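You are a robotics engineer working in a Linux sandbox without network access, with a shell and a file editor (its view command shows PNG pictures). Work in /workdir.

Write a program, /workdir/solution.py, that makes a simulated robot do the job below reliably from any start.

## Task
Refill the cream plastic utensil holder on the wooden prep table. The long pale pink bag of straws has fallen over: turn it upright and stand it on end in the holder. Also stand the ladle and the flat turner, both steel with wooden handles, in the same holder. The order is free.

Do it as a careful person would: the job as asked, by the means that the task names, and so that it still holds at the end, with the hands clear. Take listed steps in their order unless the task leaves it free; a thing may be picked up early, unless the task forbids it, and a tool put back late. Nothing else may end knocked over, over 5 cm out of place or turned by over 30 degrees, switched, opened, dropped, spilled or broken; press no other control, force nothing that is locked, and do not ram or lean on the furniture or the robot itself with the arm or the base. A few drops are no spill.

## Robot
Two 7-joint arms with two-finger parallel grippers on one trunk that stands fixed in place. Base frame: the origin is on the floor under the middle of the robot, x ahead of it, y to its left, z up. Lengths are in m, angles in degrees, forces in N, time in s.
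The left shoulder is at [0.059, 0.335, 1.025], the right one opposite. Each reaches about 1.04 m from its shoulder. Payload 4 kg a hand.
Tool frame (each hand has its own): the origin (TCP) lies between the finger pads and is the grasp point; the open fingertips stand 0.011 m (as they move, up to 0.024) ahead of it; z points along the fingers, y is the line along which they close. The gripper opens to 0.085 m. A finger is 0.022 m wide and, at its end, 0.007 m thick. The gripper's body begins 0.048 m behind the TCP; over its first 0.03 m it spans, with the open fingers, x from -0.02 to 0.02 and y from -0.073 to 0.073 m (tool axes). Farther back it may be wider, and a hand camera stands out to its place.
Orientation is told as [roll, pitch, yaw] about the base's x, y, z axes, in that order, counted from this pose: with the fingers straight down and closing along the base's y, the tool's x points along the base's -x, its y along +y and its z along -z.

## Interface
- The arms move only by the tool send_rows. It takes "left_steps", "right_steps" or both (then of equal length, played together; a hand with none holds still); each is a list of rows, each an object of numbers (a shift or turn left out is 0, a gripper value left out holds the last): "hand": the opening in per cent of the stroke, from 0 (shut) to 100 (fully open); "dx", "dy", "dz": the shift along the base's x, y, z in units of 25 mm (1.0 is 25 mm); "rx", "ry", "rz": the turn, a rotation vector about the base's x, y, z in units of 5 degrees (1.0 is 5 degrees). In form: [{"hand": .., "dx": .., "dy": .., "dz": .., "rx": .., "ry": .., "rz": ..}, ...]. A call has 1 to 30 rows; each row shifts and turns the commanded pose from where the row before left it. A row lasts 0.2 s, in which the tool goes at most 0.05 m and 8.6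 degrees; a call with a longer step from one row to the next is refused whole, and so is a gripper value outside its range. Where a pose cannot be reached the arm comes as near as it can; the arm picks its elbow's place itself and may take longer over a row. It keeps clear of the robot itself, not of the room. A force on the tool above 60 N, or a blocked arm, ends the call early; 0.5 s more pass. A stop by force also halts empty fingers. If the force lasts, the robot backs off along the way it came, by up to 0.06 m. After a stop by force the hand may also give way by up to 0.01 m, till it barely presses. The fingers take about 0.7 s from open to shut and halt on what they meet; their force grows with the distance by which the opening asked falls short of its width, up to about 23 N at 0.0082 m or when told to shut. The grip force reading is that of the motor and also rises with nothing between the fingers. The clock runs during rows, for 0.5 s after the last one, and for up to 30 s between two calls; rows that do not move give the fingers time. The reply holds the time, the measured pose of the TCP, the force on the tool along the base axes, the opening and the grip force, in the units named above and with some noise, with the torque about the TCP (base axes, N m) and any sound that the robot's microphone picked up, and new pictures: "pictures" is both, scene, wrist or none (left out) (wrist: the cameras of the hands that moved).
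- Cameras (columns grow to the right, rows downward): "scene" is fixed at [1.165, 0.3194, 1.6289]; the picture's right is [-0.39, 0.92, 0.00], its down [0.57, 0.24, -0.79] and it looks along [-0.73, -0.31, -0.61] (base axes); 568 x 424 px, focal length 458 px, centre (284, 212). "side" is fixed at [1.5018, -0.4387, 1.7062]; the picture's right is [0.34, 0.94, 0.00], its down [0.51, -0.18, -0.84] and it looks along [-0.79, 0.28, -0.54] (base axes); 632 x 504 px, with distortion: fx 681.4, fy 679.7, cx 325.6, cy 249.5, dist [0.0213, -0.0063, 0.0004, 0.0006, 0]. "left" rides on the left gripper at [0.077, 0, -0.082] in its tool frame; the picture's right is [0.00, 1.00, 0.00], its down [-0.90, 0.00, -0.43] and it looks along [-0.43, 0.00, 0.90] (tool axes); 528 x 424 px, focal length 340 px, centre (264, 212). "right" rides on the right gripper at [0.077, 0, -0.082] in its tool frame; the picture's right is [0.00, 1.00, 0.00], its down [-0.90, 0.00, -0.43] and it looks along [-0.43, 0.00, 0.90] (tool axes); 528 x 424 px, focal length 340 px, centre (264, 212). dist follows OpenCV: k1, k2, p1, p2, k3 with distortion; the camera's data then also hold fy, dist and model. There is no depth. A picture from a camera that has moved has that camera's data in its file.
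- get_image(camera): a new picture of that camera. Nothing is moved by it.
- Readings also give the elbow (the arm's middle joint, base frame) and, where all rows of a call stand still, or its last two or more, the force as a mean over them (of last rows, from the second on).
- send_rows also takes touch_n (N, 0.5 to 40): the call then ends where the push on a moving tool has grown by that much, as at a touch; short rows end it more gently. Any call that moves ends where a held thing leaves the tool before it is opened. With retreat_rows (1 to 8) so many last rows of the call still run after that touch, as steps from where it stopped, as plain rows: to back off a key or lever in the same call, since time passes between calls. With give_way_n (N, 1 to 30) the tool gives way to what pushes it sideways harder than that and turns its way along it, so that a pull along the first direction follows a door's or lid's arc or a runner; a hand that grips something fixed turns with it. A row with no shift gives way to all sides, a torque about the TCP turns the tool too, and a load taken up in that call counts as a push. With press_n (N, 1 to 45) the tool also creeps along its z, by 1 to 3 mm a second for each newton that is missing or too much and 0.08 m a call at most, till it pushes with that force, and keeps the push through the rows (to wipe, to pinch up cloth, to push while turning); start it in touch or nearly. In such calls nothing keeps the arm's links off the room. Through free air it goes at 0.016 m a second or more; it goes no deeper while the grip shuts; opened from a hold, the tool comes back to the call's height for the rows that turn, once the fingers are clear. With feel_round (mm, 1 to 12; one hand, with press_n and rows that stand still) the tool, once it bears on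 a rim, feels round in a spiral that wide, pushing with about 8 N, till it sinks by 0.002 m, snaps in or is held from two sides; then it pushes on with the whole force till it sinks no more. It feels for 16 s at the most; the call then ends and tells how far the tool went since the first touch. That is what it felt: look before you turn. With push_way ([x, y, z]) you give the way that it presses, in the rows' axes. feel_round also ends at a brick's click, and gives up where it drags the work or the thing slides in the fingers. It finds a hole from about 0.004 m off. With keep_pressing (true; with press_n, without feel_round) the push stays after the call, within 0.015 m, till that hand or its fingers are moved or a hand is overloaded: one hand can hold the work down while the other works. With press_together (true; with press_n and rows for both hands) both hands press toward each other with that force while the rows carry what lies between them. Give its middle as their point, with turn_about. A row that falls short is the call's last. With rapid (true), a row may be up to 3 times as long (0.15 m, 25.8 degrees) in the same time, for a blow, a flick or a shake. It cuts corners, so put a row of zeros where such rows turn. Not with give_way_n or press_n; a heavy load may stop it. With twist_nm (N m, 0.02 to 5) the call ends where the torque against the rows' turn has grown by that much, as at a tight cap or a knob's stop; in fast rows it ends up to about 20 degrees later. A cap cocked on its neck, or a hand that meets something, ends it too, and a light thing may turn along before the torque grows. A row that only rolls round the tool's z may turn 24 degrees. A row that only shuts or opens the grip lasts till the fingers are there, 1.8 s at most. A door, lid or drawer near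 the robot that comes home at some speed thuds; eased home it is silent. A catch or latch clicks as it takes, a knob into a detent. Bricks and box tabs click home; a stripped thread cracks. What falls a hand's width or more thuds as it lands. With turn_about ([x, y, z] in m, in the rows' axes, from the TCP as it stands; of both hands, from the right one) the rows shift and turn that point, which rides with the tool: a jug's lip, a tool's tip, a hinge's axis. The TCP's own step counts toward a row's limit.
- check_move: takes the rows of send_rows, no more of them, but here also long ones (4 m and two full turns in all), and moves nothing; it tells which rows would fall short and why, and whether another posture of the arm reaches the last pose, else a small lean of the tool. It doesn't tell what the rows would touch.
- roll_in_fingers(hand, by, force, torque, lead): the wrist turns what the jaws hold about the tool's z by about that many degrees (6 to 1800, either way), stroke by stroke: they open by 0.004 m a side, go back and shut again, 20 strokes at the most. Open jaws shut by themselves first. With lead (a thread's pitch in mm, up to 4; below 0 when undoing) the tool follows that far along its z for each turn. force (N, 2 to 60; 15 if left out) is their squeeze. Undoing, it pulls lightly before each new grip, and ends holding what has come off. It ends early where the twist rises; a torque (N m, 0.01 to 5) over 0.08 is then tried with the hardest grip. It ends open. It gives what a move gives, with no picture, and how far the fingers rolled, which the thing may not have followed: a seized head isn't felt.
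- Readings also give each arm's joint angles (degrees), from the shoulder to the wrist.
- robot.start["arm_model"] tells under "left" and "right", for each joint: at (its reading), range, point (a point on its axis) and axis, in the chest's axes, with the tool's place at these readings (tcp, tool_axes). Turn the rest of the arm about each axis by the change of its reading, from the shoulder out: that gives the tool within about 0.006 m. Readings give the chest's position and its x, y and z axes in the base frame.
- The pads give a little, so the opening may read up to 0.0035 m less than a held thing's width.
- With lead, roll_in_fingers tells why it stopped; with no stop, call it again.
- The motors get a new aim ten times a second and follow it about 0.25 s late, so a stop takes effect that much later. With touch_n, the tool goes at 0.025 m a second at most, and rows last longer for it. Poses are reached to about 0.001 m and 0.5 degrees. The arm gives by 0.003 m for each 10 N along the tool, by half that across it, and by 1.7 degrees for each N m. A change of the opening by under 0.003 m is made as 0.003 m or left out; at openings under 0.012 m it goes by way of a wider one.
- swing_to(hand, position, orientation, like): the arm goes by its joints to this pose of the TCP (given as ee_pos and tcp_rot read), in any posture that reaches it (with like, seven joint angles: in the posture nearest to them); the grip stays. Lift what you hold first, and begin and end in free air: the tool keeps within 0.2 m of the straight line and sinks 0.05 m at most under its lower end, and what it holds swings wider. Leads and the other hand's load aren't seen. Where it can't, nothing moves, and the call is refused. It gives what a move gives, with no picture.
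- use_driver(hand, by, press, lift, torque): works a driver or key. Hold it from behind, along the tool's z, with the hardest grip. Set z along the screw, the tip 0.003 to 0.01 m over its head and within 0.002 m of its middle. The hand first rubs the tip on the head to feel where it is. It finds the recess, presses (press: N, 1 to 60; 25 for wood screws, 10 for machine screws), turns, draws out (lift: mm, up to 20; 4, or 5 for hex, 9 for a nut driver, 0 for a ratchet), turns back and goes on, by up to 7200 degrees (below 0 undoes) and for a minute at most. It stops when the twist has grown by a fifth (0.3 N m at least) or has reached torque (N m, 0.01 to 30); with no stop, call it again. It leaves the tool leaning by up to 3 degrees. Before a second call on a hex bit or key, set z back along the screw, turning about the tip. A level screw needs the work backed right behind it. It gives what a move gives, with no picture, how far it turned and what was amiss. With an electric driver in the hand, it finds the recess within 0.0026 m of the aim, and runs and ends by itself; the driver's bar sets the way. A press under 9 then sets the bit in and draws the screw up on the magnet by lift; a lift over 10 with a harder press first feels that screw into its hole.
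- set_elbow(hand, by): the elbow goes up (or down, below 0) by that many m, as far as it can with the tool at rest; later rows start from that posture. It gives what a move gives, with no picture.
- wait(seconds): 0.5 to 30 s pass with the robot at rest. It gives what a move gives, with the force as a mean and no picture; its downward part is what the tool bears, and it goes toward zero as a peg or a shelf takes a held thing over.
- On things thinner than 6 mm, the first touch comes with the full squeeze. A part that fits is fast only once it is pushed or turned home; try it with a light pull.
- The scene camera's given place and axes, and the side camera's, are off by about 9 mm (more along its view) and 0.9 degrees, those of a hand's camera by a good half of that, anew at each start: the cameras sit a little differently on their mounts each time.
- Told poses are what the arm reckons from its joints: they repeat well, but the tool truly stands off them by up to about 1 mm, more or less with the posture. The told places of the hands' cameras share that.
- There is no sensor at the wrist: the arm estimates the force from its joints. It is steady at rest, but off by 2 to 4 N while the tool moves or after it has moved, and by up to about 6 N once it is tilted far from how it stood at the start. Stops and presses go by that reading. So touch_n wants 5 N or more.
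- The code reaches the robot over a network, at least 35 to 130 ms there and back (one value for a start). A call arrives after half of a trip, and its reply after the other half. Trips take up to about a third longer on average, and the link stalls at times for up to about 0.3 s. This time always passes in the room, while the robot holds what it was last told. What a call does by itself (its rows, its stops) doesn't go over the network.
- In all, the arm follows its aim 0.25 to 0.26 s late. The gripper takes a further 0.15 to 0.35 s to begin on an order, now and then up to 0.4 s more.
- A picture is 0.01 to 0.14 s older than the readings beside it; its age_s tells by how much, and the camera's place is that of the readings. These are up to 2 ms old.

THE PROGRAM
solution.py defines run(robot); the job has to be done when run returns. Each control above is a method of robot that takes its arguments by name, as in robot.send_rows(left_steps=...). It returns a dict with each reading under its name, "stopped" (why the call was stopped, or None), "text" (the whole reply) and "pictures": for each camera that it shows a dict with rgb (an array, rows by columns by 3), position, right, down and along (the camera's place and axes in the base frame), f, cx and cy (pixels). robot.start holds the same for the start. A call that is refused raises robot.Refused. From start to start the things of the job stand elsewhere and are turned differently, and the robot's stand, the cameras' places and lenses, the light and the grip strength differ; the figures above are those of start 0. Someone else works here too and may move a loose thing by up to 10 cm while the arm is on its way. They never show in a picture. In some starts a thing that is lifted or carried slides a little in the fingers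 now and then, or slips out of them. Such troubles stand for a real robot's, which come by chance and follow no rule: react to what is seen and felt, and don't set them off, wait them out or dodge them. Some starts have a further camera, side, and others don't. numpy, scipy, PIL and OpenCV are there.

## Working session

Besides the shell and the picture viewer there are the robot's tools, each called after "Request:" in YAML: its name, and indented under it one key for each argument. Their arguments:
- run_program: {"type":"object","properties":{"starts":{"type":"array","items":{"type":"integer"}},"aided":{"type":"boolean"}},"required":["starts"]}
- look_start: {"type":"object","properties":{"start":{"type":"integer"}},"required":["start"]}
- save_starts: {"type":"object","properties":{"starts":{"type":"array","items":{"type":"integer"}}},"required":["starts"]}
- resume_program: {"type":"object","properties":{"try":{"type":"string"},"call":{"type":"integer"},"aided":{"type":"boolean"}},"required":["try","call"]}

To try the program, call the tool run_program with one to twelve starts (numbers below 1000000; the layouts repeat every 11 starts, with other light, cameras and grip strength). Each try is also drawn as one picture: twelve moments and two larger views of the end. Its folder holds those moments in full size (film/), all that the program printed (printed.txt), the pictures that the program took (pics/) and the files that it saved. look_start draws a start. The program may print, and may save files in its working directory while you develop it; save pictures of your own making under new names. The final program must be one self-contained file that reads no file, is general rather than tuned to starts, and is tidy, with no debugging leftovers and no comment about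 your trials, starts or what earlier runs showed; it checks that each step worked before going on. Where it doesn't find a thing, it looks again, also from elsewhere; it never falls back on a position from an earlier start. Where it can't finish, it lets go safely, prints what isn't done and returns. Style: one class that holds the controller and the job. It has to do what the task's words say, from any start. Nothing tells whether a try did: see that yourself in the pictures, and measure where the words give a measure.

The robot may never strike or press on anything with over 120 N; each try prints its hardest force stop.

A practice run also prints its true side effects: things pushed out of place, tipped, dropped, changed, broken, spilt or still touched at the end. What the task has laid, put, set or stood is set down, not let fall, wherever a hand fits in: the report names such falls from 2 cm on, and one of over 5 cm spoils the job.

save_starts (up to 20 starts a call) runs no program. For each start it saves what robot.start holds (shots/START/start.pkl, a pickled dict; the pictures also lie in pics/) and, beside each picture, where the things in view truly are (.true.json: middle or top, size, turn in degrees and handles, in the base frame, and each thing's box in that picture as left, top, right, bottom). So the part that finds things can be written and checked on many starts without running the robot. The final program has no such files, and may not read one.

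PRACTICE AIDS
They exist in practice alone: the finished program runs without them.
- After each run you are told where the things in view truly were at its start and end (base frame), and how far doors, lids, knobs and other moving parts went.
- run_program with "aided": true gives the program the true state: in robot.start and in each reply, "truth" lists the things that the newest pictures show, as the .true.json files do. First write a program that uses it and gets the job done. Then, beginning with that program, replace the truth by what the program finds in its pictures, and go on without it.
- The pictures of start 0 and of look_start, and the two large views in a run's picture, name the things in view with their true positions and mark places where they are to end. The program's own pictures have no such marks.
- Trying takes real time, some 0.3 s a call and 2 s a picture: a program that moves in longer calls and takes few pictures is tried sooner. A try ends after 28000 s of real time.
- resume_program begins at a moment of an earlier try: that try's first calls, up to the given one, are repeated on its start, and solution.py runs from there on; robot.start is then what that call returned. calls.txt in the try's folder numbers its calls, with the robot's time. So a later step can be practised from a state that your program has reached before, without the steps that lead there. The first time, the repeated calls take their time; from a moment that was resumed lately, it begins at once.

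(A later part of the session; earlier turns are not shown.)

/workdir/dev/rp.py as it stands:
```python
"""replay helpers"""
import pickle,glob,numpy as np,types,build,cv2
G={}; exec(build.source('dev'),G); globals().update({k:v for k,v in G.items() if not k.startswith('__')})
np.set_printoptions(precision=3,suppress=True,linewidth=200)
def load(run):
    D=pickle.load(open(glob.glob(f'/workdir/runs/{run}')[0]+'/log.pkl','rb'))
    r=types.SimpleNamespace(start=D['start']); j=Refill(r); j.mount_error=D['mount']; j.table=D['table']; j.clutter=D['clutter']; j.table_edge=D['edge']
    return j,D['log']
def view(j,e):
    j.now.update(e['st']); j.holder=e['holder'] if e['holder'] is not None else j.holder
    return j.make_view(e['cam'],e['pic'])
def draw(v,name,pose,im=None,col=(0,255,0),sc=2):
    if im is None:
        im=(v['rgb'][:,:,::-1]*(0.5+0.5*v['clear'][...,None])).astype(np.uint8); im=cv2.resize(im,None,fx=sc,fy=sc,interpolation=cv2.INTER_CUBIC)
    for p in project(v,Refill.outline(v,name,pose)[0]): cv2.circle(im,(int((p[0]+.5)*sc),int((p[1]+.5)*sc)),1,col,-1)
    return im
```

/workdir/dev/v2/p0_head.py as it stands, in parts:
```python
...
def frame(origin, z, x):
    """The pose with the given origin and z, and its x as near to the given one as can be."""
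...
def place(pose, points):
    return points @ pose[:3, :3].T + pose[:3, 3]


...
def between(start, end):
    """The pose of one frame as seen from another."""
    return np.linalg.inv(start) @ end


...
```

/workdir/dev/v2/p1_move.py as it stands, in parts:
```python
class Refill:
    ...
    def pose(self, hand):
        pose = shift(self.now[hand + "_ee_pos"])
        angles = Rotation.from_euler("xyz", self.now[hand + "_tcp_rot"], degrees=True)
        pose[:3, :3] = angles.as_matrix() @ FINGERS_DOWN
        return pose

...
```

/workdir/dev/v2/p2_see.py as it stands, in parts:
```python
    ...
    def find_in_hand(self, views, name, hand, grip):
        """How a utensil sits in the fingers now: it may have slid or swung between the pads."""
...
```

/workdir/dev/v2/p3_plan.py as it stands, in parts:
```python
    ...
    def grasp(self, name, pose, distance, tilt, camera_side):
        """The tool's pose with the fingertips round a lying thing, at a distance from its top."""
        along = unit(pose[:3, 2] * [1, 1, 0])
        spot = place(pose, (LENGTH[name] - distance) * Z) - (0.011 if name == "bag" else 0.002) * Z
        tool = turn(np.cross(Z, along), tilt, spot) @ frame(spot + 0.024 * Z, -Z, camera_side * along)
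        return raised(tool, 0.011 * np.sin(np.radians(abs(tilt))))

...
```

Request:
run_program:
  starts: [0,1,904,905,4,917,16,6,920,910,911,901]
  aided: true

```text
start 0: the program ran to its end; ended at 800 s after 560 calls; force stops 0; side effects: none; picture: runs/016_start0/film.png
truly, at the start (base frame, m): ladle middle [0.58, 0.342, 0.793], turned 90.0 degrees; turner middle [0.47, 0.34, 0.784], turned 90.0 degrees; straw bag middle [0.526, -0.31, 0.795], turned 169.0 degrees; utensil holder middle [0.471, 0.02, 0.885], turned 82.0 degrees
truly, at the end (base frame, m): ladle middle [0.489, -0.013, 0.922], turned 152.0 degrees; turner middle [0.47, 0.4, 0.784], turned 90.0 degrees; straw bag middle [0.465, 0.074, 0.869]; sour plum jar middle [0.48, -0.48, 0.88], turned 90.0 degrees; morning pill box friday lid middle [0.691, 0.37, 0.804], turned to -0.0 degrees (shut 0.0, open 110.0); morning pill box thursday lid middle [0.691, 0.4, 0.804], turned to -0.0 degrees (shut 0.0, open 110.0); morning pill box saturday lid middle [0.691, 0.34, 0.804], turned to -0.0 degrees (shut 0.0, open 110.0); morning pill box wednesday lid middle [0.691, 0.43, 0.804], turned to -0.0 degrees (shut 0.0, open 110.0)
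truly, parts that move: morning pill box friday lid turns from 0 (shut) to 110 (open) degrees: -0 at the start, -0 to -0 on the way, -0 at the end; morning pill box thursday lid turns from 0 (shut) to 110 (open) degrees: -0 at the start, -0 to -0 on the way, -0 at the end; morning pill box saturday lid turns from 0 (shut) to 110 (open) degrees: -0 at the start, -0 to -0 on the way, -0 at the end; morning pill box wednesday lid turns from 0 (shut) to 110 (open) degrees: -0 at the start, -0 to -0 on the way, -0 at the end; morning pill box sunday lid turns from 0 (shut) to 110 (open) degrees: -0 at the start, -0 to -0 on the way, -0 at the end; morning pill box tuesday lid turns from 0 (shut) to 110 (open) degrees: -0 at the start, -0 to -0 on the way, -0 at the end; morning pill box monday lid turns from 0 (shut) to 110 (open) degrees: -0 at the start, -0 to -0 on the way, -0 at the end
207 Trouble: the turner is no longer where it was
279 Trouble: the turner is no longer where it was
345 Trouble: the turner is no longer where it was
412 Trouble: the turner is no longer where it was
479 Trouble: the turner is no longer where it was
545 Trouble: the turner is no longer where it was
611 Trouble: the turner is no longer where it was
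677 Trouble: the turner is no longer where it was
744 Trouble: the turner is no longer where it was
800 Not seen standing in the holder: turner

start 1: the program ran to its end; ended at 262 s after 205 calls; force stops 0; side effects: none; picture: runs/016_start1/film.png
truly, at the start (base frame, m): ladle middle [0.622, 0.357, 0.793], turned 87.0 degrees; turner middle [0.52, 0.34, 0.784], turned 90.0 degrees; straw bag middle [0.576, -0.31, 0.795], turned 169.0 degrees; utensil holder middle [0.496, 0.081, 0.885], turned 95.0 degrees
truly, at the end (base frame, m): ladle middle [0.523, 0.034, 0.921], turned 142.0 degrees; utensil box top [0.496, 0.081, 0.784], turned 96.0 degrees; turner middle [0.464, 0.053, 0.933], turned 6.0 degrees; straw bag middle [0.481, 0.127, 0.868]; sour plum jar middle [0.53, -0.48, 0.88], turned 90.0 degrees; utensil holder middle [0.496, 0.081, 0.885], turned 96.0 degrees
truly, parts that move: morning pill box sunday lid turns from 0 (shut) to 110 (open) degrees: -0 at the start, -0 to -0 on the way, -0 at the end; morning pill box saturday lid turns from 0 (shut) to 110 (open) degrees: -0 at the start, -0 to -0 on the way, -0 at the end; morning pill box friday lid turns from 0 (shut) to 110 (open) degrees: -0 at the start, -0 to -0 on the way, -0 at the end; morning pill box thursday lid turns from 0 (shut) to 110 (open) degrees: -0 at the start, -0 to -0 on the way, -0 at the end; morning pill box wednesday lid turns from 0 (shut) to 110 (open) degrees: -0 at the start, -0 to -0 on the way, -0 at the end; morning pill box tuesday lid turns from 0 (shut) to 110 (open) degrees: -0 at the start, -0 to -0 on the way, -0 at the end; morning pill box monday lid turns from 0 (shut) to 110 (open) degrees: -0 at the start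, -0 to -0 on the way, -0 at the end
261 All three stand in the holder.

start 904: the program ran to its end; ended at 1178 s after 848 calls; force stops 0; side effects: none; picture: runs/016_start904/film.png
truly, at the start (base frame, m): ladle middle [0.58, 0.342, 0.793], turned 90.0 degrees; turner middle [0.478, 0.271, 0.784], turned -93.0 degrees; straw bag middle [0.528, -0.314, 0.795], turned 179.0 degrees; utensil holder middle [0.611, -0.175, 0.885], turned 90.0 degrees
truly, at the end (base frame, m): ladle middle [0.588, 0.708, 0.793], turned 2.0 degrees; turner middle [0.577, -0.214, 0.933], turned 15.0 degrees; straw bag middle [0.599, -0.138, 0.86]; sour plum jar middle [0.48, -0.48, 0.88], turned 90.0 degrees; utensil holder middle [0.611, -0.175, 0.885], turned 90.0 degrees; morning pill box friday lid middle [0.691, 0.368, 0.804], turned to -0.0 degrees (shut 0.0, open 110.0); morning pill box thursday lid middle [0.691, 0.398, 0.804], turned to -0.0 degrees (shut 0.0, open 110.0); morning pill box saturday lid middle [0.691, 0.338, 0.804], turned to -0.0 degrees (shut 0.0, open 110.0)
truly, parts that move: morning pill box friday lid turns from 0 (shut) to 110 (open) degrees: -0 at the start, -0 to -0 on the way, -0 at the end; morning pill box thursday lid turns from 0 (shut) to 110 (open) degrees: -0 at the start, -0 to -0 on the way, -0 at the end; morning pill box saturday lid turns from 0 (shut) to 110 (open) degrees: -0 at the start, -0 to -0 on the way, -0 at the end; morning pill box wednesday lid turns from 0 (shut) to 110 (open) degrees: -0 at the start, -0 to -0 on the way, -0 at the end; morning pill box sunday lid turns from 0 (shut) to 110 (open) degrees: -0 at the start, -0 to -0 on the way, -0 at the end; morning pill box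 tuesday lid turns from 0 (shut) to 110 (open) degrees: -0 at the start, -0 to -0 on the way, -0 at the end; morning pill box monday lid turns from 0 (shut) to 110 (open) degrees: -0 at the start, -0 to -0 on the way, -0 at the end; meat mincer crank turns from 0 (shut) to 360 (open) degrees: 0 at the start, 0 to 0 on the way, 0 at the end
172 Trouble: the ladle cannot be lined up with the holder
281 Trouble: the ladle cannot be lined up with the holder
399 Trouble: the ladle is no longer where it was
525 Trouble: there is no way to take the ladle
577 Trouble: the ladle is no longer where it was
653 Trouble: the fingers did not close on the ladle
706 Trouble: there is no way to take the ladle
761 Trouble: stopped in row 7 (left hand): the held thing left the tool; the commanded pose is now the measured one
814 Trouble: the turner is no longer where it was
952 Trouble: stopped in row 7 (left hand): the held thing left the tool; the commanded pose is now the measured one
1016 Trouble: stopped in row 9 (left hand): the held thing left the tool; the commanded pose is now the measured one
1177 Not seen standing in the holder: ladle

start 905: the program ran to its end; ended at 162 s after 124 calls; force stops 0; side effects: none; picture: runs/016_start905/film.png
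truly, at the start (base frame, m): ladle middle [0.509, 0.342, 0.793], turned 89.0 degrees; turner middle [0.407, 0.384, 0.784], turned 86.0 degrees; straw bag middle [0.476, -0.31, 0.795], turned 169.0 degrees; utensil holder middle [0.506, 0.071, 0.885], turned 21.0 degrees
truly, at the end (base frame, m): ladle middle [0.468, 0.032, 0.922], turned 66.0 degrees; turner middle [0.407, 0.384, 0.784], turned 86.0 degrees; straw bag middle [0.554, 0.078, 0.864]; utensil holder middle [0.507, 0.071, 0.885], turned 21.0 degrees; chilli middle [0.67, 0.12, 0.807], turned 90.0 degrees; lime middle [0.69, 0.21, 0.822], turned 90.0 degrees; chilli middle [0.695, 0.12, 0.807], turned 98.0 degrees; basil bunch middle [0.69, 0.0, 0.816], turned 100.0 degrees; chilli middle [0.72, 0.12, 0.807], turned 106.0 degrees; morning pill box sunday lid middle [0.641, 0.31, 0.804], turned to -0.0 degrees (shut 0.0, open 110.0)
truly, parts that move: morning pill box friday lid turns from 0 (shut) to 110 (open) degrees: -0 at the start, -0 to -0 on the way, -0 at the end; morning pill box thursday lid turns from 0 (shut) to 110 (open) degrees: -0 at the start, -0 to -0 on the way, -0 at the end; morning pill box saturday lid turns from 0 (shut) to 110 (open) degrees: -0 at the start, -0 to -0 on the way, -0 at the end; morning pill box wednesday lid turns from 0 (shut) to 110 (open) degrees: -0 at the start, -0 to -0 on the way, -0 at the end; morning pill box sunday lid turns from 0 (shut) to 110 (open) degrees: -0 at the start, -0 to -0 on the way, -0 at the end; morning pill box tuesday lid turns from 0 (shut) to 110 (open) degrees: -0 at the start, -0 to -0 on the way, -0 at the end; morning pill box monday lid turns from 0 (shut) to 110 (open) degrees: -0 at the start, -0 to -0 on the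 way, -0 at the end
st_fit
    rough = sorted((fitted(pose, (8, 4, 2)) for pose in starts), key=lambda fit: -fit[0])
  File "solution.py", line 763, in <genexpr>
    rough = sorted((fitted(pose, (8, 4, 2)) for pose in starts), key=lambda fit: -fit[0])
                    ~~~~~~^^^^^^^^^^^^^^^^^
  File "solution.py", line 757, in fitted
    pose, counts = self.fit_edges(views, name, pose, twists(pose), reaches)
                   ~~~~~~~~~~~~~~^^^^^^^^^^^^^^^^^^^^^^^^^^^^^^^^^^^^^^^^^^
  File "solution.py", line 724, in fit_edges
    tensor = sample(view["edges"], probes)
  File "solution.py", line 145, in sample
    return cv2.remap(image, pixels.astype(np.float32), None, cv2.INTER_LINEAR)
           ~~~~~~~~~^^^^^^^^^^^^^^^^^^^^^^^^^^^^^^^^^^^^^^^^^^^^^^^^^^^^^^^^^^
cv2.error: OpenCV(4.12.0) /io/opencv/modules/imgproc/src/imgwarp.cpp:1703: error: (-215:Assertion failed) !_map1.empty() in function 'remap'

start 4: the program ran to its end; ended at 383 s after 266 calls; force stops 0; side effects: stove turner is still touched; picture: runs/016_start4/film.png
truly, at the start (base frame, m): ladle middle [0.54, 0.215, 0.793], turned 93.0 degrees; turner middle [0.42, 0.111, 0.784], turned 92.0 degrees; straw bag middle [0.477, -0.36, 0.795], turned 169.0 degrees; utensil holder middle [0.516, -0.178, 0.885], turned -34.0 degrees; sour plum jar middle [0.43, -0.53, 0.88], turned 90.0 degrees; stone pestle middle [0.69, -0.215, 0.865], turned 90.0 degrees
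truly, at the end (base frame, m): ladle middle [0.543, -0.222, 0.921], turned 104.0 degrees; turner middle [0.546, -0.09, 1.189], turned 56.0 degrees; straw bag middle [0.536, -0.694, 0.795]; lime middle [0.69, 0.16, 0.822], turned 90.0 degrees; morning pill box sunday lid middle [0.641, 0.26, 0.804], turned to -0.0 degrees (shut 0.0, open 110.0); morning pill box saturday lid middle [0.641, 0.29, 0.804], turned to -0.0 degrees (shut 0.0, open 110.0); chilli middle [0.67, 0.07, 0.807], turned 90.0 degrees; morning pill box friday lid middle [0.641, 0.32, 0.804], turned to -0.0 degrees (shut 0.0, open 110.0); chilli middle [0.695, 0.07, 0.807], turned 98.0 degrees; tomato middle [0.77, 0.16, 0.827], turned 90.0 degrees; morning pill box thursday lid middle [0.641, 0.35, 0.804], turned to -0.0 degrees (shut 0.0, open 110.0); chilli middle [0.72, 0.07, 0.807], turned 106.0 degrees; morning pill box middle [0.645, 0.35, 0.791], turned -90.0 degrees; morning pill box wednesday lid middle [0.641, 0.38, 0.804], turned to -0.0 degrees (shut 0.0, open 110.0); basil bunch middle [0.69, -0.05, 0.816], turned 100.0 degrees; mango middle [0.75, 0.32, 0.813], turned 170.0 degrees
truly, parts that move: morning pill box wednesday lid turns from 0 (shut) to 110 (open) degrees: -0 at the start, -0 to -0 on the way, -0 at the end; morning pill box tuesday lid turns from 0 (shut) to 110 (open) degrees: -0 at the start, -0 to -0 on the way, -0 at the end; morning pill box thursday lid turns from 0 (shut) to 110 (open) degrees: -0 at the start, -0 to -0 on the way, -0 at the end; morning pill box monday lid turns from 0 (shut) to 110 (open) degrees: -0 at the start, -0 to -0 on the way, -0 at the end; morning pill box friday lid turns from 0 (shut) to 110 (open) degrees: -0 at the start, -0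 to -0 on the way, -0 at the end; morning pill box saturday lid turns from 0 (shut) to 110 (open) degrees: -0 at the start, -0 to -0 on the way, -0 at the end; morning pill box sunday lid turns from 0 (shut) to 110 (open) degrees: -0 at the start, -0 to -0 on the way, -0 at the end; dial turns from 0 (shut) to 355 (open) degrees: 0 at the start, 0 to 0 on the way, 0 at the end
162 Trouble: there is no way to take the bag
n max((fitted(pose, (10, 6, 4, 3, 2, 2)) for pose in starts), key=lambda fit: fit[0])
  File "solution.py", line 765, in <genexpr>
    return max((fitted(pose, (10, 6, 4, 3, 2, 2)) for pose in starts), key=lambda fit: fit[0])
                ~~~~~~^^^^^^^^^^^^^^^^^^^^^^^^^^^
  File "solution.py", line 757, in fitted
    pose, counts = self.fit_edges(views, name, pose, twists(pose), reaches)
                   ~~~~~~~~~~~~~~^^^^^^^^^^^^^^^^^^^^^^^^^^^^^^^^^^^^^^^^^^
  File "solution.py", line 724, in fit_edges
    tensor = sample(view["edges"], probes)
  File "solution.py", line 145, in sample
    return cv2.remap(image, pixels.astype(np.float32), None, cv2.INTER_LINEAR)
           ~~~~~~~~~^^^^^^^^^^^^^^^^^^^^^^^^^^^^^^^^^^^^^^^^^^^^^^^^^^^^^^^^^^
cv2.error: OpenCV(4.12.0) /io/opencv/modules/imgproc/src/imgwarp.cpp:1703: error: (-215:Assertion failed) !_map1.empty() in function 'remap'

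start 917: the program ran to its end; ended at 400 s after 287 calls; force stops 0; side effects: none; picture: runs/016_start917/film.png
truly, at the start (base frame, m): ladle middle [0.54, 0.215, 0.793], turned 93.0 degrees; turner middle [0.42, 0.111, 0.784], turned 92.0 degrees; straw bag middle [0.476, -0.36, 0.795], turned 169.0 degrees; utensil holder middle [0.516, -0.178, 0.885], turned -34.0 degrees; sour plum jar middle [0.43, -0.53, 0.88], turned 90.0 degrees
truly, at the end (base frame, m): ladle middle [0.477, -0.18, 0.922], turned 33.0 degrees; turner middle [0.492, -0.168, 0.929], turned 56.0 degrees; straw bag middle [0.55, -0.218, 0.87]; sour plum jar middle [0.43, -0.53, 0.88], turned 90.0 degrees; utensil holder middle [0.516, -0.178, 0.885], turned -34.0 degrees; morning pill box wednesday lid middle [0.641, 0.38, 0.804], turned to -0.0 degrees (shut 0.0, open 110.0); morning pill box tuesday lid middle [0.641, 0.41, 0.804], turned to -0.0 degrees (shut 0.0, open 110.0); morning pill box thursday lid middle [0.641, 0.35, 0.804], turned to -0.0 degrees (shut 0.0, open 110.0); morning pill box monday lid middle [0.641, 0.44, 0.804], turned to -0.0 degrees (shut 0.0, open 110.0); morning pill box friday lid middle [0.641, 0.32, 0.804], turned to -0.0 degrees (shut 0.0, open 110.0); morning pill box saturday lid middle [0.641, 0.29, 0.804], turned to -0.0 degrees (shut 0.0, open 110.0); morning pill box sunday lid middle [0.641, 0.26, 0.804], turned to -0.0 degrees (shut 0.0, open 110.0); morning pill box middle [0.645, 0.35, 0.791], turned -90.0 degrees; stone pestle middle [0.69, -0.215, 0.865], turned 90.0 degrees; garlic clove middle [0.651, -0.47, 0.795], turned 90.0 degrees
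truly, parts that move: morning pill box wednesday lid turns from 0 (shut) to 110 (open) degrees: -0 at the start, -0 to -0 on the way, -0 at the end; morning pill box tuesday lid turns from 0 (shut) to 110 (open) degrees: -0 at the start, -0 to -0 on the way, -0 at the end; morning pill box thursday lid turns from 0 (shut) to 110 (open) degrees: -0 at the start, -0 to -0 on the way, -0 at the end; morning pill box monday lid turns from 0 (shut) to 110 (open) degrees: -0 at the start, -0 to -0 on the way, -0 at the end; morning pill box friday lid turns from 0 (shut) to 110 (open) degrees: -0 at the start, -0 to -0 on the way, -0 at the end; morning pill box saturday lid turns from 0 (shut) to 110 (open) degrees: -0 at the start, -0 to -0 on the way, -0 at the end; morning pill box sunday lid turns from 0 (shut) to 110 (open) degrees: -0 at the start, -0 to -0 on the way, -0 at the end
230 Trouble: the fingers did not close on the turner
400 All three stand in the holder.

start 16: the program ran to its end; ended at 241 s after 176 calls; force stops 0; side effects: none; picture: runs/016_start16/film.png
truly, at the start (base frame, m): ladle middle [0.588, 0.501, 0.793], turned -91.0 degrees; turner middle [0.47, 0.34, 0.784], turned 90.0 degrees; straw bag middle [0.526, -0.31, 0.795], turned 169.0 degrees; utensil holder middle [0.545, -0.025, 0.885], turned -139.0 degrees
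truly, at the end (base frame, m): ladle middle [0.522, -0.075, 0.921], turned 78.0 degrees; turner middle [0.491, -0.028, 0.933], turned -20.0 degrees; straw bag middle [0.573, 0.005, 0.865]; sour plum jar middle [0.48, -0.48, 0.88], turned 90.0 degrees; morning pill box friday lid middle [0.691, 0.37, 0.804], turned to -0.0 degrees (shut 0.0, open 110.0); morning pill box thursday lid middle [0.691, 0.4, 0.804], turned to -0.0 degrees (shut 0.0, open 110.0); morning pill box saturday lid middle [0.691, 0.34, 0.804], turned to -0.0 degrees (shut 0.0, open 110.0); morning pill box wednesday lid middle [0.691, 0.43, 0.804], turned to -0.0 degrees (shut 0.0, open 110.0)
truly, parts that move: morning pill box friday lid turns from 0 (shut) to 110 (open) degrees: -0 at the start, -0 to -0 on the way, -0 at the end; morning pill box thursday lid turns from 0 (shut) to 110 (open) degrees: -0 at the start, -0 to -0 on the way, -0 at the end; morning pill box saturday lid turns from 0 (shut) to 110 (open) degrees: -0 at the start, -0 to -0 on the way, -0 at the end; morning pill box wednesday lid turns from 0 (shut) to 110 (open) degrees: -0 at the start, -0 to -0 on the way, -0 at the end; morning pill box sunday lid turns from 0 (shut) to 110 (open) degrees: -0 at the start, -0 to -0 on the way, -0 at the end; morning pill box tuesday lid turns from 0 (shut) to 110 (open) degrees: -0 at the start, -0 to -0 on the way, -0 at the end; morning pill box monday lid turns from 0 (shut) to 110 (open) degrees: -0 at the start, -0 to -0 on the way, -0 at the end; meat mincer crank turns from 0 (shut) to 360 (open) degrees: 0 at the start, 0 to 0 on the way, 0 at the end
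241 All three stand in the holder.

start 6: the program ran to its end; ended at 287 s after 239 calls; force stops 0; side effects: none; picture: runs/016_start6/film.png
truly, at the start (base frame, m): ladle middle [0.63, 0.342, 0.793], turned 90.0 degrees; turner middle [0.495, 0.38, 0.784], turned -93.0 degrees; straw bag middle [0.577, -0.31, 0.795], turned 169.0 degrees; utensil holder middle [0.531, 0.051, 0.885], turned -67.0 degrees
truly, at the end (base frame, m): ladle middle [0.573, 0.015, 0.921], turned 158.0 degrees; utensil box top [0.532, 0.051, 0.784], turned -66.0 degrees; turner middle [0.512, 0.005, 0.934], turned 24.0 degrees; straw bag middle [0.503, 0.083, 0.859]; sour plum jar middle [0.53, -0.48, 0.88], turned 90.0 degrees
truly, parts that move: morning pill box sunday lid turns from 0 (shut) to 110 (open) degrees: -0 at the start, -0 to -0 on the way, -0 at the end; morning pill box saturday lid turns from 0 (shut) to 110 (open) degrees: -0 at the start, -0 to -0 on the way, -0 at the end; morning pill box friday lid turns from 0 (shut) to 110 (open) degrees: -0 at the start, -0 to -0 on the way, -0 at the end; morning pill box thursday lid turns from 0 (shut) to 110 (open) degrees: -0 at the start, -0 to -0 on the way, -0 at the end; morning pill box wednesday lid turns from 0 (shut) to 110 (open) degrees: -0 at the start, -0 to -0 on the way, -0 at the end; morning pill box tuesday lid turns from 0 (shut) to 110 (open) degrees: -0 at the start, -0 to -0 on the way, -0 at the end; morning pill box monday lid turns from 0 (shut) to 110 (open) degrees: -0 at the start, -0 to -0 on the way, -0 at the end
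172 Trouble: stopped in row 7 (left hand): the held thing left the tool; the commanded pose is now the measured one
287 All three stand in the holder.

start 920: the program ran to its end; ended at 137 s after 100 calls; force stops 0; side effects: stove ladle is still touched; picture: runs/016_start920/film.png
truly, at the start (base frame, m): ladle middle [0.58, 0.292, 0.793], turned 90.0 degrees; turner middle [0.476, 0.368, 0.784], turned 89.0 degrees; straw bag middle [0.526, -0.36, 0.795], turned 169.0 degrees; utensil holder middle [0.499, 0.007, 0.885], turned -7.0 degrees
truly, at the end (base frame, m): ladle middle [0.467, -0.012, 1.168], turned 73.0 degrees; turner middle [0.476, 0.368, 0.784], turned 89.0 degrees; straw bag middle [0.55, 0.009, 0.868]; utensil holder middle [0.5, 0.007, 0.885], turned -7.0 degrees
truly, parts that move: morning pill box wednesday lid turns from 0 (shut) to 110 (open) degrees: -0 at the start, -0 to -0 on the way, -0 at the end; morning pill box tuesday lid turns from 0 (shut) to 110 (open) degrees: -0 at the start, -0 to -0 on the way, -0 at the end; morning pill box thursday lid turns from 0 (shut) to 110 (open) degrees: -0 at the start, -0 to -0 on the way, -0 at the end; morning pill box sunday lid turns from 0 (shut) to 110 (open) degrees: -0 at the start, -0 to -0 on the way, -0 at the end; morning pill box saturday lid turns from 0 (shut) to 110 (open) degrees: -0 at the start, -0 to -0 on the way, -0 at the end; morning pill box friday lid turns from 0 (shut) to 110 (open) degrees: -0 at the start, -0 to -0 on the way, -0 at the end; morning pill box monday lid turns from 0 (shut) to 110 (open) degrees: -0 at the start, -0 to -0 on the way, -0 at the end
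n max((fitted(pose, (10, 6, 4, 3, 2, 2)) for pose in starts), key=lambda fit: fit[0])
  File "solution.py", line 765, in <genexpr>
    return max((fitted(pose, (10, 6, 4, 3, 2, 2)) for pose in starts), key=lambda fit: fit[0])
                ~~~~~~^^^^^^^^^^^^^^^^^^^^^^^^^^^
  File "solution.py", line 757, in fitted
    pose, counts = self.fit_edges(views, name, pose, twists(pose), reaches)
                   ~~~~~~~~~~~~~~^^^^^^^^^^^^^^^^^^^^^^^^^^^^^^^^^^^^^^^^^^
  File "solution.py", line 724, in fit_edges
    tensor = sample(view["edges"], probes)
  File "solution.py", line 145, in sample
    return cv2.remap(image, pixels.astype(np.float32), None, cv2.INTER_LINEAR)
           ~~~~~~~~~^^^^^^^^^^^^^^^^^^^^^^^^^^^^^^^^^^^^^^^^^^^^^^^^^^^^^^^^^^
cv2.error: OpenCV(4.12.0) /io/opencv/modules/imgproc/src/imgwarp.cpp:1703: error: (-215:Assertion failed) !_map1.empty() in function 'remap'

start 910: the program ran to its end; ended at 310 s after 250 calls; force stops 0; side effects: none; picture: runs/016_start910/film.png
truly, at the start (base frame, m): ladle middle [0.576, 0.329, 0.793], turned 99.0 degrees; turner middle [0.47, 0.34, 0.784], turned 90.0 degrees; straw bag middle [0.526, -0.31, 0.795], turned 169.0 degrees; utensil holder middle [0.506, -0.041, 0.885], turned -43.0 degrees
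truly, at the end (base frame, m): ladle middle [0.51, -0.07, 0.91], turned 118.0 degrees; utensil box top [0.506, -0.041, 0.784], turned -43.0 degrees; turner middle [0.497, 0.012, 0.933], turned -102.0 degrees; straw bag middle [0.54, -0.067, 0.868]; sour plum jar middle [0.48, -0.48, 0.88], turned 90.0 degrees; morning pill box friday lid middle [0.691, 0.37, 0.804], turned to -0.0 degrees (shut 0.0, open 110.0); morning pill box thursday lid middle [0.691, 0.4, 0.804], turned to -0.0 degrees (shut 0.0, open 110.0); morning pill box saturday lid middle [0.691, 0.34, 0.804], turned to -0.0 degrees (shut 0.0, open 110.0)
truly, parts that move: morning pill box friday lid turns from 0 (shut) to 110 (open) degrees: -0 at the start, -0 to -0 on the way, -0 at the end; morning pill box thursday lid turns from 0 (shut) to 110 (open) degrees: -0 at the start, -0 to -0 on the way, -0 at the end; morning pill box saturday lid turns from 0 (shut) to 110 (open) degrees: -0 at the start, -0 to -0 on the way, -0 at the end; morning pill box sunday lid turns from 0 (shut) to 110 (open) degrees: -0 at the start, -0 to -0 on the way, -0 at the end; morning pill box wednesday lid turns from 0 (shut) to 110 (open) degrees: -0 at the start, -0 to -0 on the way, -0 at the end; morning pill box tuesday lid turns from 0 (shut) to 110 (open) degrees: -0 at the start, -0 to -0 on the way, -0 at the end; morning pill box monday lid turns from 0 (shut) to 110 (open) degrees: -0 at the start, -0 to -0 on the way, -0 at the end
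164 Trouble: the turner is no longer where it was
309 All three stand in the holder.

start 911: the program ran to its end; ended at 203 s after 149 calls; force stops 0; side effects: stove turner is still touched; picture: runs/016_start911/film.png
truly, at the start (base frame, m): ladle middle [0.63, 0.342, 0.793], turned 90.0 degrees; turner middle [0.488, 0.294, 0.784], turned -85.0 degrees; straw bag middle [0.576, -0.31, 0.795], turned 169.0 degrees; utensil holder middle [0.573, -0.03, 0.885], turned -13.0 degrees
truly, at the end (base frame, m): ladle middle [0.593, -0.055, 0.91], turned 144.0 degrees; turner middle [0.541, 0.009, 1.181], turned -71.0 degrees; straw bag middle [0.616, -0.036, 0.867]; utensil holder middle [0.574, -0.03, 0.885], turned -13.0 degrees
truly, parts that move: morning pill box sunday lid turns from 0 (shut) to 110 (open) degrees: -0 at the start, -0 to -0 on the way, -0 at the end; morning pill box saturday lid turns from 0 (shut) to 110 (open) degrees: -0 at the start, -0 to -0 on the way, -0 at the end; morning pill box friday lid turns from 0 (shut) to 110 (open) degrees: -0 at the start, -0 to -0 on the way, -0 at the end; morning pill box thursday lid turns from 0 (shut) to 110 (open) degrees: -0 at the start, -0 to -0 on the way, -0 at the end; morning pill box wednesday lid turns from 0 (shut) to 110 (open) degrees: -0 at the start, -0 to -0 on the way, -0 at the end; morning pill box tuesday lid turns from 0 (shut) to 110 (open) degrees: -0 at the start, -0 to -0 on the way, -0 at the end; morning pill box monday lid turns from 0 (shut) to 110 (open) degrees: -0 at the start, -0 to -0 on the way, -0 at the end
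n max((fitted(pose, (10, 6, 4, 3, 2, 2)) for pose in starts), key=lambda fit: fit[0])
  File "solution.py", line 765, in <genexpr>
    return max((fitted(pose, (10, 6, 4, 3, 2, 2)) for pose in starts), key=lambda fit: fit[0])
                ~~~~~~^^^^^^^^^^^^^^^^^^^^^^^^^^^
  File "solution.py", line 757, in fitted
    pose, counts = self.fit_edges(views, name, pose, twists(pose), reaches)
                   ~~~~~~~~~~~~~~^^^^^^^^^^^^^^^^^^^^^^^^^^^^^^^^^^^^^^^^^^
  File "solution.py", line 724, in fit_edges
    tensor = sample(view["edges"], probes)
  File "solution.py", line 145, in sample
    return cv2.remap(image, pixels.astype(np.float32), None, cv2.INTER_LINEAR)
           ~~~~~~~~~^^^^^^^^^^^^^^^^^^^^^^^^^^^^^^^^^^^^^^^^^^^^^^^^^^^^^^^^^^
cv2.error: OpenCV(4.12.0) /io/opencv/modules/imgproc/src/imgwarp.cpp:1703: error: (-215:Assertion failed) !_map1.empty() in function 'remap'

start 901: the program ran to its end; ended at 252 s after 192 calls; force stops 0; side effects: none; picture: runs/016_start901/film.png
truly, at the start (base frame, m): ladle middle [0.638, 0.298, 0.793], turned -78.0 degrees; turner middle [0.52, 0.34, 0.784], turned 90.0 degrees; straw bag middle [0.576, -0.31, 0.795], turned 169.0 degrees; utensil holder middle [0.564, -0.031, 0.885], turned 107.0 degrees
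truly, at the end (base frame, m): ladle middle [0.556, -0.085, 0.924], turned 50.0 degrees; utensil box top [0.564, -0.031, 0.784], turned 107.0 degrees; turner middle [0.595, -0.016, 0.934], turned -178.0 degrees; straw bag middle [0.546, 0.009, 0.869]; sour plum jar middle [0.53, -0.48, 0.88], turned 90.0 degrees
truly, parts that move: morning pill box sunday lid turns from 0 (shut) to 110 (open) degrees: -0 at the start, -0 to -0 on the way, -0 at the end; morning pill box saturday lid turns from 0 (shut) to 110 (open) degrees: -0 at the start, -0 to -0 on the way, -0 at the end; morning pill box friday lid turns from 0 (shut) to 110 (open) degrees: -0 at the start, -0 to -0 on the way, -0 at the end; morning pill box thursday lid turns from 0 (shut) to 110 (open) degrees: -0 at the start, -0 to -0 on the way, -0 at the end; morning pill box wednesday lid turns from 0 (shut) to 110 (open) degrees: -0 at the start, -0 to -0 on the way, -0 at the end; morning pill box tuesday lid turns from 0 (shut) to 110 (open) degrees: -0 at the start, -0 to -0 on the way, -0 at the end; morning pill box monday lid turns from 0 (shut) to 110 (open) degrees: -0 at the start, -0 to -0 on the way, -0 at the end
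252 All three stand in the holder.
```

```bash
cd /workdir/runs; grep -v "  moved\| holder 0\|watch" 016_start0/trace.txt | sed -n '24,62p' | cut -c1-150; echo; grep -v "  moved\| holder 0\|watch" 016_start4/trace.txt | head -36 | cut -c1-150
```

```text
108   felt left [0.58  0.234 0.806] [-0.  0.  0.] [0.0, -1.6, 1.0]
110   grip left 0 0.018 23.3
119 in hand ladle 0.761 [0.001 0.    0.003] 0.808
132 stopped stopped in row 21 (left hand): the force on the tool changed by as much as was asked; the commanded pose now l
132   felt left [ 0.491 -0.019  1.031] [ 0.    -0.    -0.015] [-3.2, -0.1, 1.9]
134   grip left 0.045 0.045 0.0
144 straws 3114 [ 0.024 -0.032  0.03 ] [0.049 0.013 0.086] [0.068 0.044 0.192]
144 == turner real 592.738
163 way left 0.472 (0.085, 0, 1) heading 0.0 [0.469 0.431 0.783]
166 again turner 0.976 0.001
168 again turner 0.943 0.0
170 again turner 0.801 0.0
173   felt left [0.47  0.276 0.805] [-0.001  0.    -0.   ] [0.2, 0.2, -0.3]
174   grip left 0 0.018 22.6
184   felt left [0.47  0.335 0.805] [-0.001  0.    -0.   ] [0.9, -0.1, 0.8]
185   grip left 0.045 0.045 0.1
187 == turner real 741.183
201 way left 0.73 (0.035, 20, 1) heading 7.461 [-0.026  0.021  0.004]
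204 again turner 0.944 0.001
206 again turner 0.931 0.001
208 again turner 0.0 0.0
Trouble: the turner is no longer where it was
230 turner 0.879 1.0 [0.469 0.401 0.783] 89.729
243 straws 3075 [ 0.024 -0.032  0.03 ] [0.05  0.013 0.086] [0.068 0.044 0.192]
243 == turner real 942.907
273 way left 1.068 (0.035, 20, 1) heading 7.301 [-0.026  0.021  0.004]
276 again turner 0.979 0.001
278 again turner 0.962 0.001
279 again turner 0.0 0.0
Trouble: the turner is no longer where it was
301 turner 0.883 1.0 [0.47  0.401 0.783] 89.823
315 straws 3093 [ 0.024 -0.032  0.03 ] [0.05  0.013 0.086] [0.068 0.044 0.192]
315 == turner real 1197.342
340 way left 1.055 (0.035, 20, 1) heading 7.397 [-0.026  0.021  0.004]
342 again turner 0.965 0.001
344 again turner 0.923 0.001
346 again turner 0.0 0.0
Trouble: the turner is no longer where it was
368 turner 0.88 1.0 [0.469 0.401 0.783] 89.827

23 table 0.78
23 scene 0.763 [-0.033  0.013  0.   ]
23 ladle 0.908 1.0 [0.541 0.214 0.784] 92.495
23 turner 0.856 1.0 [0.422 0.11  0.784] 92.178
23 bag 0.187 0.007 [ 0.475 -0.363  0.795] 79.408
23 == bag real 94.254
50 way right 0.612 (0.1, 0, 1) heading 159.871 [ 0.456 -0.347  0.795]
52 bag 0.189 0.008 [ 0.476 -0.361  0.795] 79.493
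54 bag 0.194 0.007 [ 0.475 -0.361  0.795] 79.403
56 bag 0.202 0.006 [ 0.475 -0.361  0.795] 79.322
58   felt right [ 0.474 -0.366  0.806] [ 0.    -0.     0.001] [0.9, 1.8, 1.9]
60   grip right 0.02 0.02 2.1
71   felt right [ 0.479 -0.366  0.808] [ 0.    -0.    -0.001] [-1.0, 2.2, 2.1]
72   grip right 0.085 0.085 0.0
74 == bag real 301.257
87 way right 2.943 (0.08, 0, 1) heading -99.528 [ 0.649 -0.535  0.795]
88 bag 0.19 0.008 [ 0.472 -0.364  0.795] 140.505
90 bag 0.196 0.007 [ 0.473 -0.365  0.795] 140.715
91 bag 0.203 0.006 [ 0.473 -0.365  0.795] 140.727
94   felt right [ 0.462 -0.356  0.808] [-0.     0.001 -0.   ] [0.8, 0.5, 1.6]
96   grip right 0.02 0.02 2.2
109   felt right [ 0.64  -0.539  0.808] [-0.     0.001 -0.001] [2.6, 1.7, 4.4]
110   grip right 0.085 0.085 0.0
112 == bag real 495.927
126 way right 1.398 (0.1, -15, 1) heading -10.592 [ 0.56  -0.697  0.795]
131 bag 0.188 -0.01 [ 0.628 -0.538  0.795] 16.394
133 bag 0.191 -0.008 [ 0.624 -0.536  0.795] 18.435
134 bag 0.184 -0.009 [ 0.625 -0.539  0.795] 16.648
137   felt right [ 0.613 -0.539  0.81 ] [ 0.001 -0.    -0.   ] [0.4, 1.8, 0.8]
139   grip right 0.02 0.021 2.6
148   felt right [ 0.525 -0.691  0.811] [-0.001  0.    -0.001] [1.5, 2.6, 3.6]
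150   grip right 0.085 0.085 0.0
152 == bag real 691.965
Trouble: there is no way to take the bag
174 ladle 0.902 1.0 [0.541 0.214 0.784] 92.477
174 turner 0.844 1.0 [0.422 0.11  0.784] 92.245
```

```bash
cd /workdir/runs; grep -v "  moved\| holder 0\|watch\|again\|straws" 016_start904/trace.txt | sed -n '14,100p' | cut -c1-130
```

```text
67   grip right 0.085 0.085 0.1
69 == bag real 292.713
83 way right 0.758 (0.023, 0, 1) heading 90.241 [0.03  0.    0.018]
86 bag 0.197 0.005 [ 0.466 -0.131  0.793] 90.591
88 bag 0.207 0.005 [ 0.466 -0.128  0.793] 90.241
90 bag 0.132 -0.003 [ 0.466 -0.126  0.793] 90.973
93   felt right [ 0.467 -0.055  0.806] [-0.001 -0.001 -0.   ] [-2.4, 0.4, 1.4]
98   grip right 0 0.003 5.1
100   grip right 0.008 0.008 0.3
101   grip right 0 0.002 31.2
108 hang 2989 1171 [-0.024  0.002 -0.148]
113 outside 0 0
116   felt right [ 0.611 -0.13   0.966] [ 0.  0. -0.] [-0.7, -0.5, 0.5]
117   grip right 0.012 0.013 0.1
120   grip right 0.03 0.03 0.0
131 == ladle real 611.773
146 way left 0.614 (0.035, 20, 1) heading -15.029 [-0.034 -0.014  0.001]
156   felt left [0.581 0.221 0.808] [0.    0.001 0.   ] [-0.6, -0.1, 0.1]
158   grip left 0 0.018 37.2
167 in hand ladle 0.471 [-0.03   0.001 -0.029] 7.408
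167 way left 0.821 None heading -29.736 [-0.034 -0.014  0.001]
173 in hand ladle 0.468 [ 0.013 -0.    -0.035] -2.159
Trouble: the ladle cannot be lined up with the holder
188   felt left [0.58  0.221 0.808] [0.    0.    0.001] [-1.0, -0.5, 2.8]
189   grip left 0.045 0.045 0.1
211 turner 0.8 1.0 [0.478 0.271 0.782] -92.502
211 ladle 0.796 1.0 [0.582 0.342 0.788] 90.091
224 == ladle real 965.687
243 way left 0.573 (0.035, 10, 1) heading -14.64 [-0.034 -0.014  0.001]
252   felt left [0.581 0.228 0.81 ] [ 0. -0.  0.] [-0.7, -1.3, 3.4]
254   grip left 0 0.018 37.9
264 in hand ladle 0.746 [-0.006  0.    -0.001] 1.985
276 stopped stopped in row 15 (left hand): the force on the tool changed by as much as was asked; the commanded pose now l
277 stopped stopped in row 4 (left hand): the force on the tool changed by as much as was asked; the commanded pose now li
277   felt left [ 0.638 -0.223  1.065] [-0.    -0.    -0.046] [5.8, 4.7, 2.0]
Trouble: the ladle cannot be lined up with the holder
296   felt left [0.581 0.228 0.81 ] [ 0. -0.  0.] [-0.4, 1.3, 0.8]
297   grip left 0.045 0.045 0.1
319 ladle 0.813 0.999 [0.582 0.343 0.788] 90.136
319 turner 0.805 1.0 [0.478 0.271 0.782] -92.503
333 == ladle real 1399.074
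348 way left 1.591 (0.085, 0, 1) heading -175.392 [0.552 0.351 0.788]
358   felt left [0.582 0.284 0.81 ] [ 0. -0. -0.] [1.9, 1.8, 2.1]
360   grip left 0 0.018 37.6
374 stopped stopped in row 4 (left hand): the held thing left the tool; the commanded pose is now the measured one
376   felt left [0.552 0.43  0.812] [-0.    -0.    -0.003] [-1.9, 0.7, 7.0]
378   grip left 0.045 0.045 0.0
380 == ladle real 1577.271
397 way left 1.932 (0.085, 0, -1) heading -76.905 [0.604 0.553 0.788]
Trouble: the ladle is no longer where it was
419 turner 0.819 1.0 [0.478 0.271 0.782] -92.47
419 ladle 0.797 1.0 [0.564 0.368 0.782] -96.88
433 == ladle real 1760.076
448 way left 1.989 (0.085, 0, -1) heading 0.0 [0.616 0.545 0.782]
458   felt left [0.571 0.425 0.805] [-0.    -0.    -0.001] [0.7, 1.6, 0.4]
460   grip left 0 0.018 37.6
472 stopped stopped in row 11 (left hand): the force on the tool changed by as much as was asked; the commanded pose now l
472   felt left [0.538 0.554 0.806] [-0.     0.    -0.002] [0.0, -0.8, 2.7]
473   grip left 0.045 0.045 0.0
476 == ladle real 1944.297
489 way left 2.204 (0.085, 15, -1) heading -6.88 [0.736 0.695 0.782]
501   felt left [0.533 0.556 0.806] [-0.  0. -0.] [0.8, 1.7, 2.1]
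503   grip left 0 0.018 37.2
511 stopped stopped in row 3 (left hand): the force on the tool changed by as much as was asked; the commanded pose now li
511   felt left [0.651 0.706 0.866] [ 0.    -0.001 -0.06 ] [-0.5, 0.1, 6.4]
513   grip left 0.045 0.045 0.1
515 == ladle real 2111.054
Trouble: there is no way to take the ladle
539 ladle 0.76 1.0 [0.593 0.723 0.782] -5.305
539 turner 0.76 1.0 [0.478 0.271 0.782] -92.535
552 == ladle real 2257.016
567 way left 2.564 (0.085, 15, 1) heading -35.305 [0.731 0.59  0.782]
Trouble: the ladle is no longer where it was
605 turner 0.821 1.0 [0.478 0.271 0.782] -92.479
605 ladle 0.751 0.995 [0.591 0.716 0.788] -2.658
618 == ladle real 2498.967
633 way left 2.726 (0.085, 0, 1) heading -61.104 [0.541 0.556 0.787]
649 stopped stopped in row 5 (left hand): the force on the tool changed by as much as was asked; the commanded pose now li
651   felt left [0.532 0.718 0.811] [ 0.001 -0.    -0.   ] [1.3, 1.3, 0.5]
653   grip left 0 0.0 27.6
Trouble: the fingers did not close on the ladle
654   grip left 0.045 0.045 0.1
683 turner 0.835 1.0 [0.478 0.271 0.782] -92.508
683 ladle 0.74 1.0 [0.592 0.714 0.782] 0.127
696 == ladle real 2770.743
Trouble: there is no way to take the ladle
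720 turner 0.772 1.0 [0.478 0.271 0.782] -92.511
```

```bash
cd /workdir/dev; python3 - <<'EOF'
from rp import *
j,L=load('016_start904')
print([(i,round(e['st']['clock']),e['cam'][0],e['by'][:5]) for i,e in enumerate(L) if 125<e['st']['clock']<300 and e['by']!='tour'])
EOF
python3 hist.py 016_start904 | head -5 | cut -c1-160; grep "straws\|watch" ../runs/016_start904/trace.txt | head -8; grep -A12 "^277   felt" ../runs/016_start904/trace.txt | cut -c1-150 | head -8
```

```text
[(27, 126, 'r', 'look_'), (28, 128, 'r', 'look_'), (29, 131, 'r', 'look_'), (30, 149, 'l', 'look_'), (31, 151, 'l', 'look_'), (32, 153, 'r', 'watch'), (33, 153, 'l', 'look_'), (34, 167, 'r', 'aim'), (35, 167, 'l', 'aim'), (36, 173, 'r', 'aim'), (37, 173, 'l', 'aim'), (48, 218, 'r', 'look_'), (49, 220, 'r', 'look_'), (50, 224, 'r', 'look_'), (51, 246, 'l', 'look_'), (52, 248, 'l', 'look_'), (53, 250, 'r', 'watch'), (54, 250, 'l', 'look_'), (55, 264, 'r', 'aim'), (56, 264, 'l', 'aim')]
-- 016_start904
23 113 bag c[28 -2 145] top223 -4 24 74|-8 -30 62|45 -24 158|53 21 182
25 123 bag c[37 0 79] top167 69 26 108|-10 24 17|-8 -31 4|62 -23 100
239 1153 bag c[37 12 76] top163 68 44 100|-13 23 13|-8 -31 6|69 3 94; turner c[-39 33 150] foot[-43 46 1] top[-35 20 299] lean5
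44 watch [ 0.334 -0.015  1.191] [ 0.607 -0.351 -0.713] -0.868
83 watch [0.53  0.131 1.196] [ 0.252 -0.961 -0.117] 0.25
131 straws 5678 [-0.016 -0.036  0.03 ] [0.029 0.002 0.092] [0.068 0.028 0.198]
146 watch [ 0.414 -0.37   1.258] [ 0.671  0.667 -0.324] -0.875
167 watch [ 0.414 -0.37   1.258] [ 0.67   0.668 -0.324] -0.971
224 straws 4878 [-0.016 -0.036  0.03 ] [0.031 0.    0.089] [0.068 0.024 0.198]
243 watch [ 0.416 -0.37   1.258] [ 0.67   0.672 -0.316] -0.869
333 straws 4856 [-0.016 -0.036  0.03 ] [0.031 0.    0.089] [0.068 0.028 0.198]
277   felt left [ 0.638 -0.223  1.065] [-0.    -0.    -0.046] [5.8, 4.7, 2.0]
Trouble: the ladle cannot be lined up with the holder
296   felt left [0.581 0.228 0.81 ] [ 0. -0.  0.] [-0.4, 1.3, 0.8]
297   grip left 0.045 0.045 0.1
319 holder 0.935 [ 0.612 -0.175  0.778] 90.17
319 ladle 0.813 0.999 [0.582 0.343 0.788] 90.136
319 turner 0.805 1.0 [0.478 0.271 0.782] -92.503
333 holder 0.788 [ 0.613 -0.174  0.778] 90.5
```

```bash
cd /workdir/dev; cat > t11.py <<'EOF'
from rp import *
j,L=load('016_start904'); ims=[]
for i,tilt in ((34,20),(36,20),(55,10)):
    v=view(j,L[i]); ly=frame(np.array([.5,0,.784]),X,Z); grip=between(j.grasp('ladle',ly,0.035,tilt,1),ly)
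    g=j.find_in_hand([v],'ladle','left',grip)
    im=draw(v,'ladle',j.pose('left')@grip,sc=1,col=(255,0,0)); 
    if g is not None: im=draw(v,'ladle',j.pose('left')@g,im,sc=1)
    ims.append(im); print([t for t in L[i]['truth'] if t['name']=='ladle'][0]['centre'],place(j.pose('left')@grip,0.142*Z))
ims+=[L[i]['pic']['rgb'][:,:,::-1] for i in (28,29,50)]
cv2.imwrite('m.png',np.vstack([np.hstack(ims[:3]),np.hstack(ims[3:])]))
EOF
python3 t11.py
```

```text
167 in hand ladle 0.468 [-0.006 -0.    -0.01 ] 2.148
[0.643, -0.219, 1.158] [ 0.643 -0.22   1.163]
173 in hand ladle 0.778 [-0.019 -0.    -0.005] 5.021
[0.639, -0.224, 1.191] [ 0.64  -0.225  1.196]
264 in hand ladle 0.758 [-0.004 -0.    -0.001] 1.587
[0.639, -0.218, 1.163] [ 0.644 -0.219  1.165]
```

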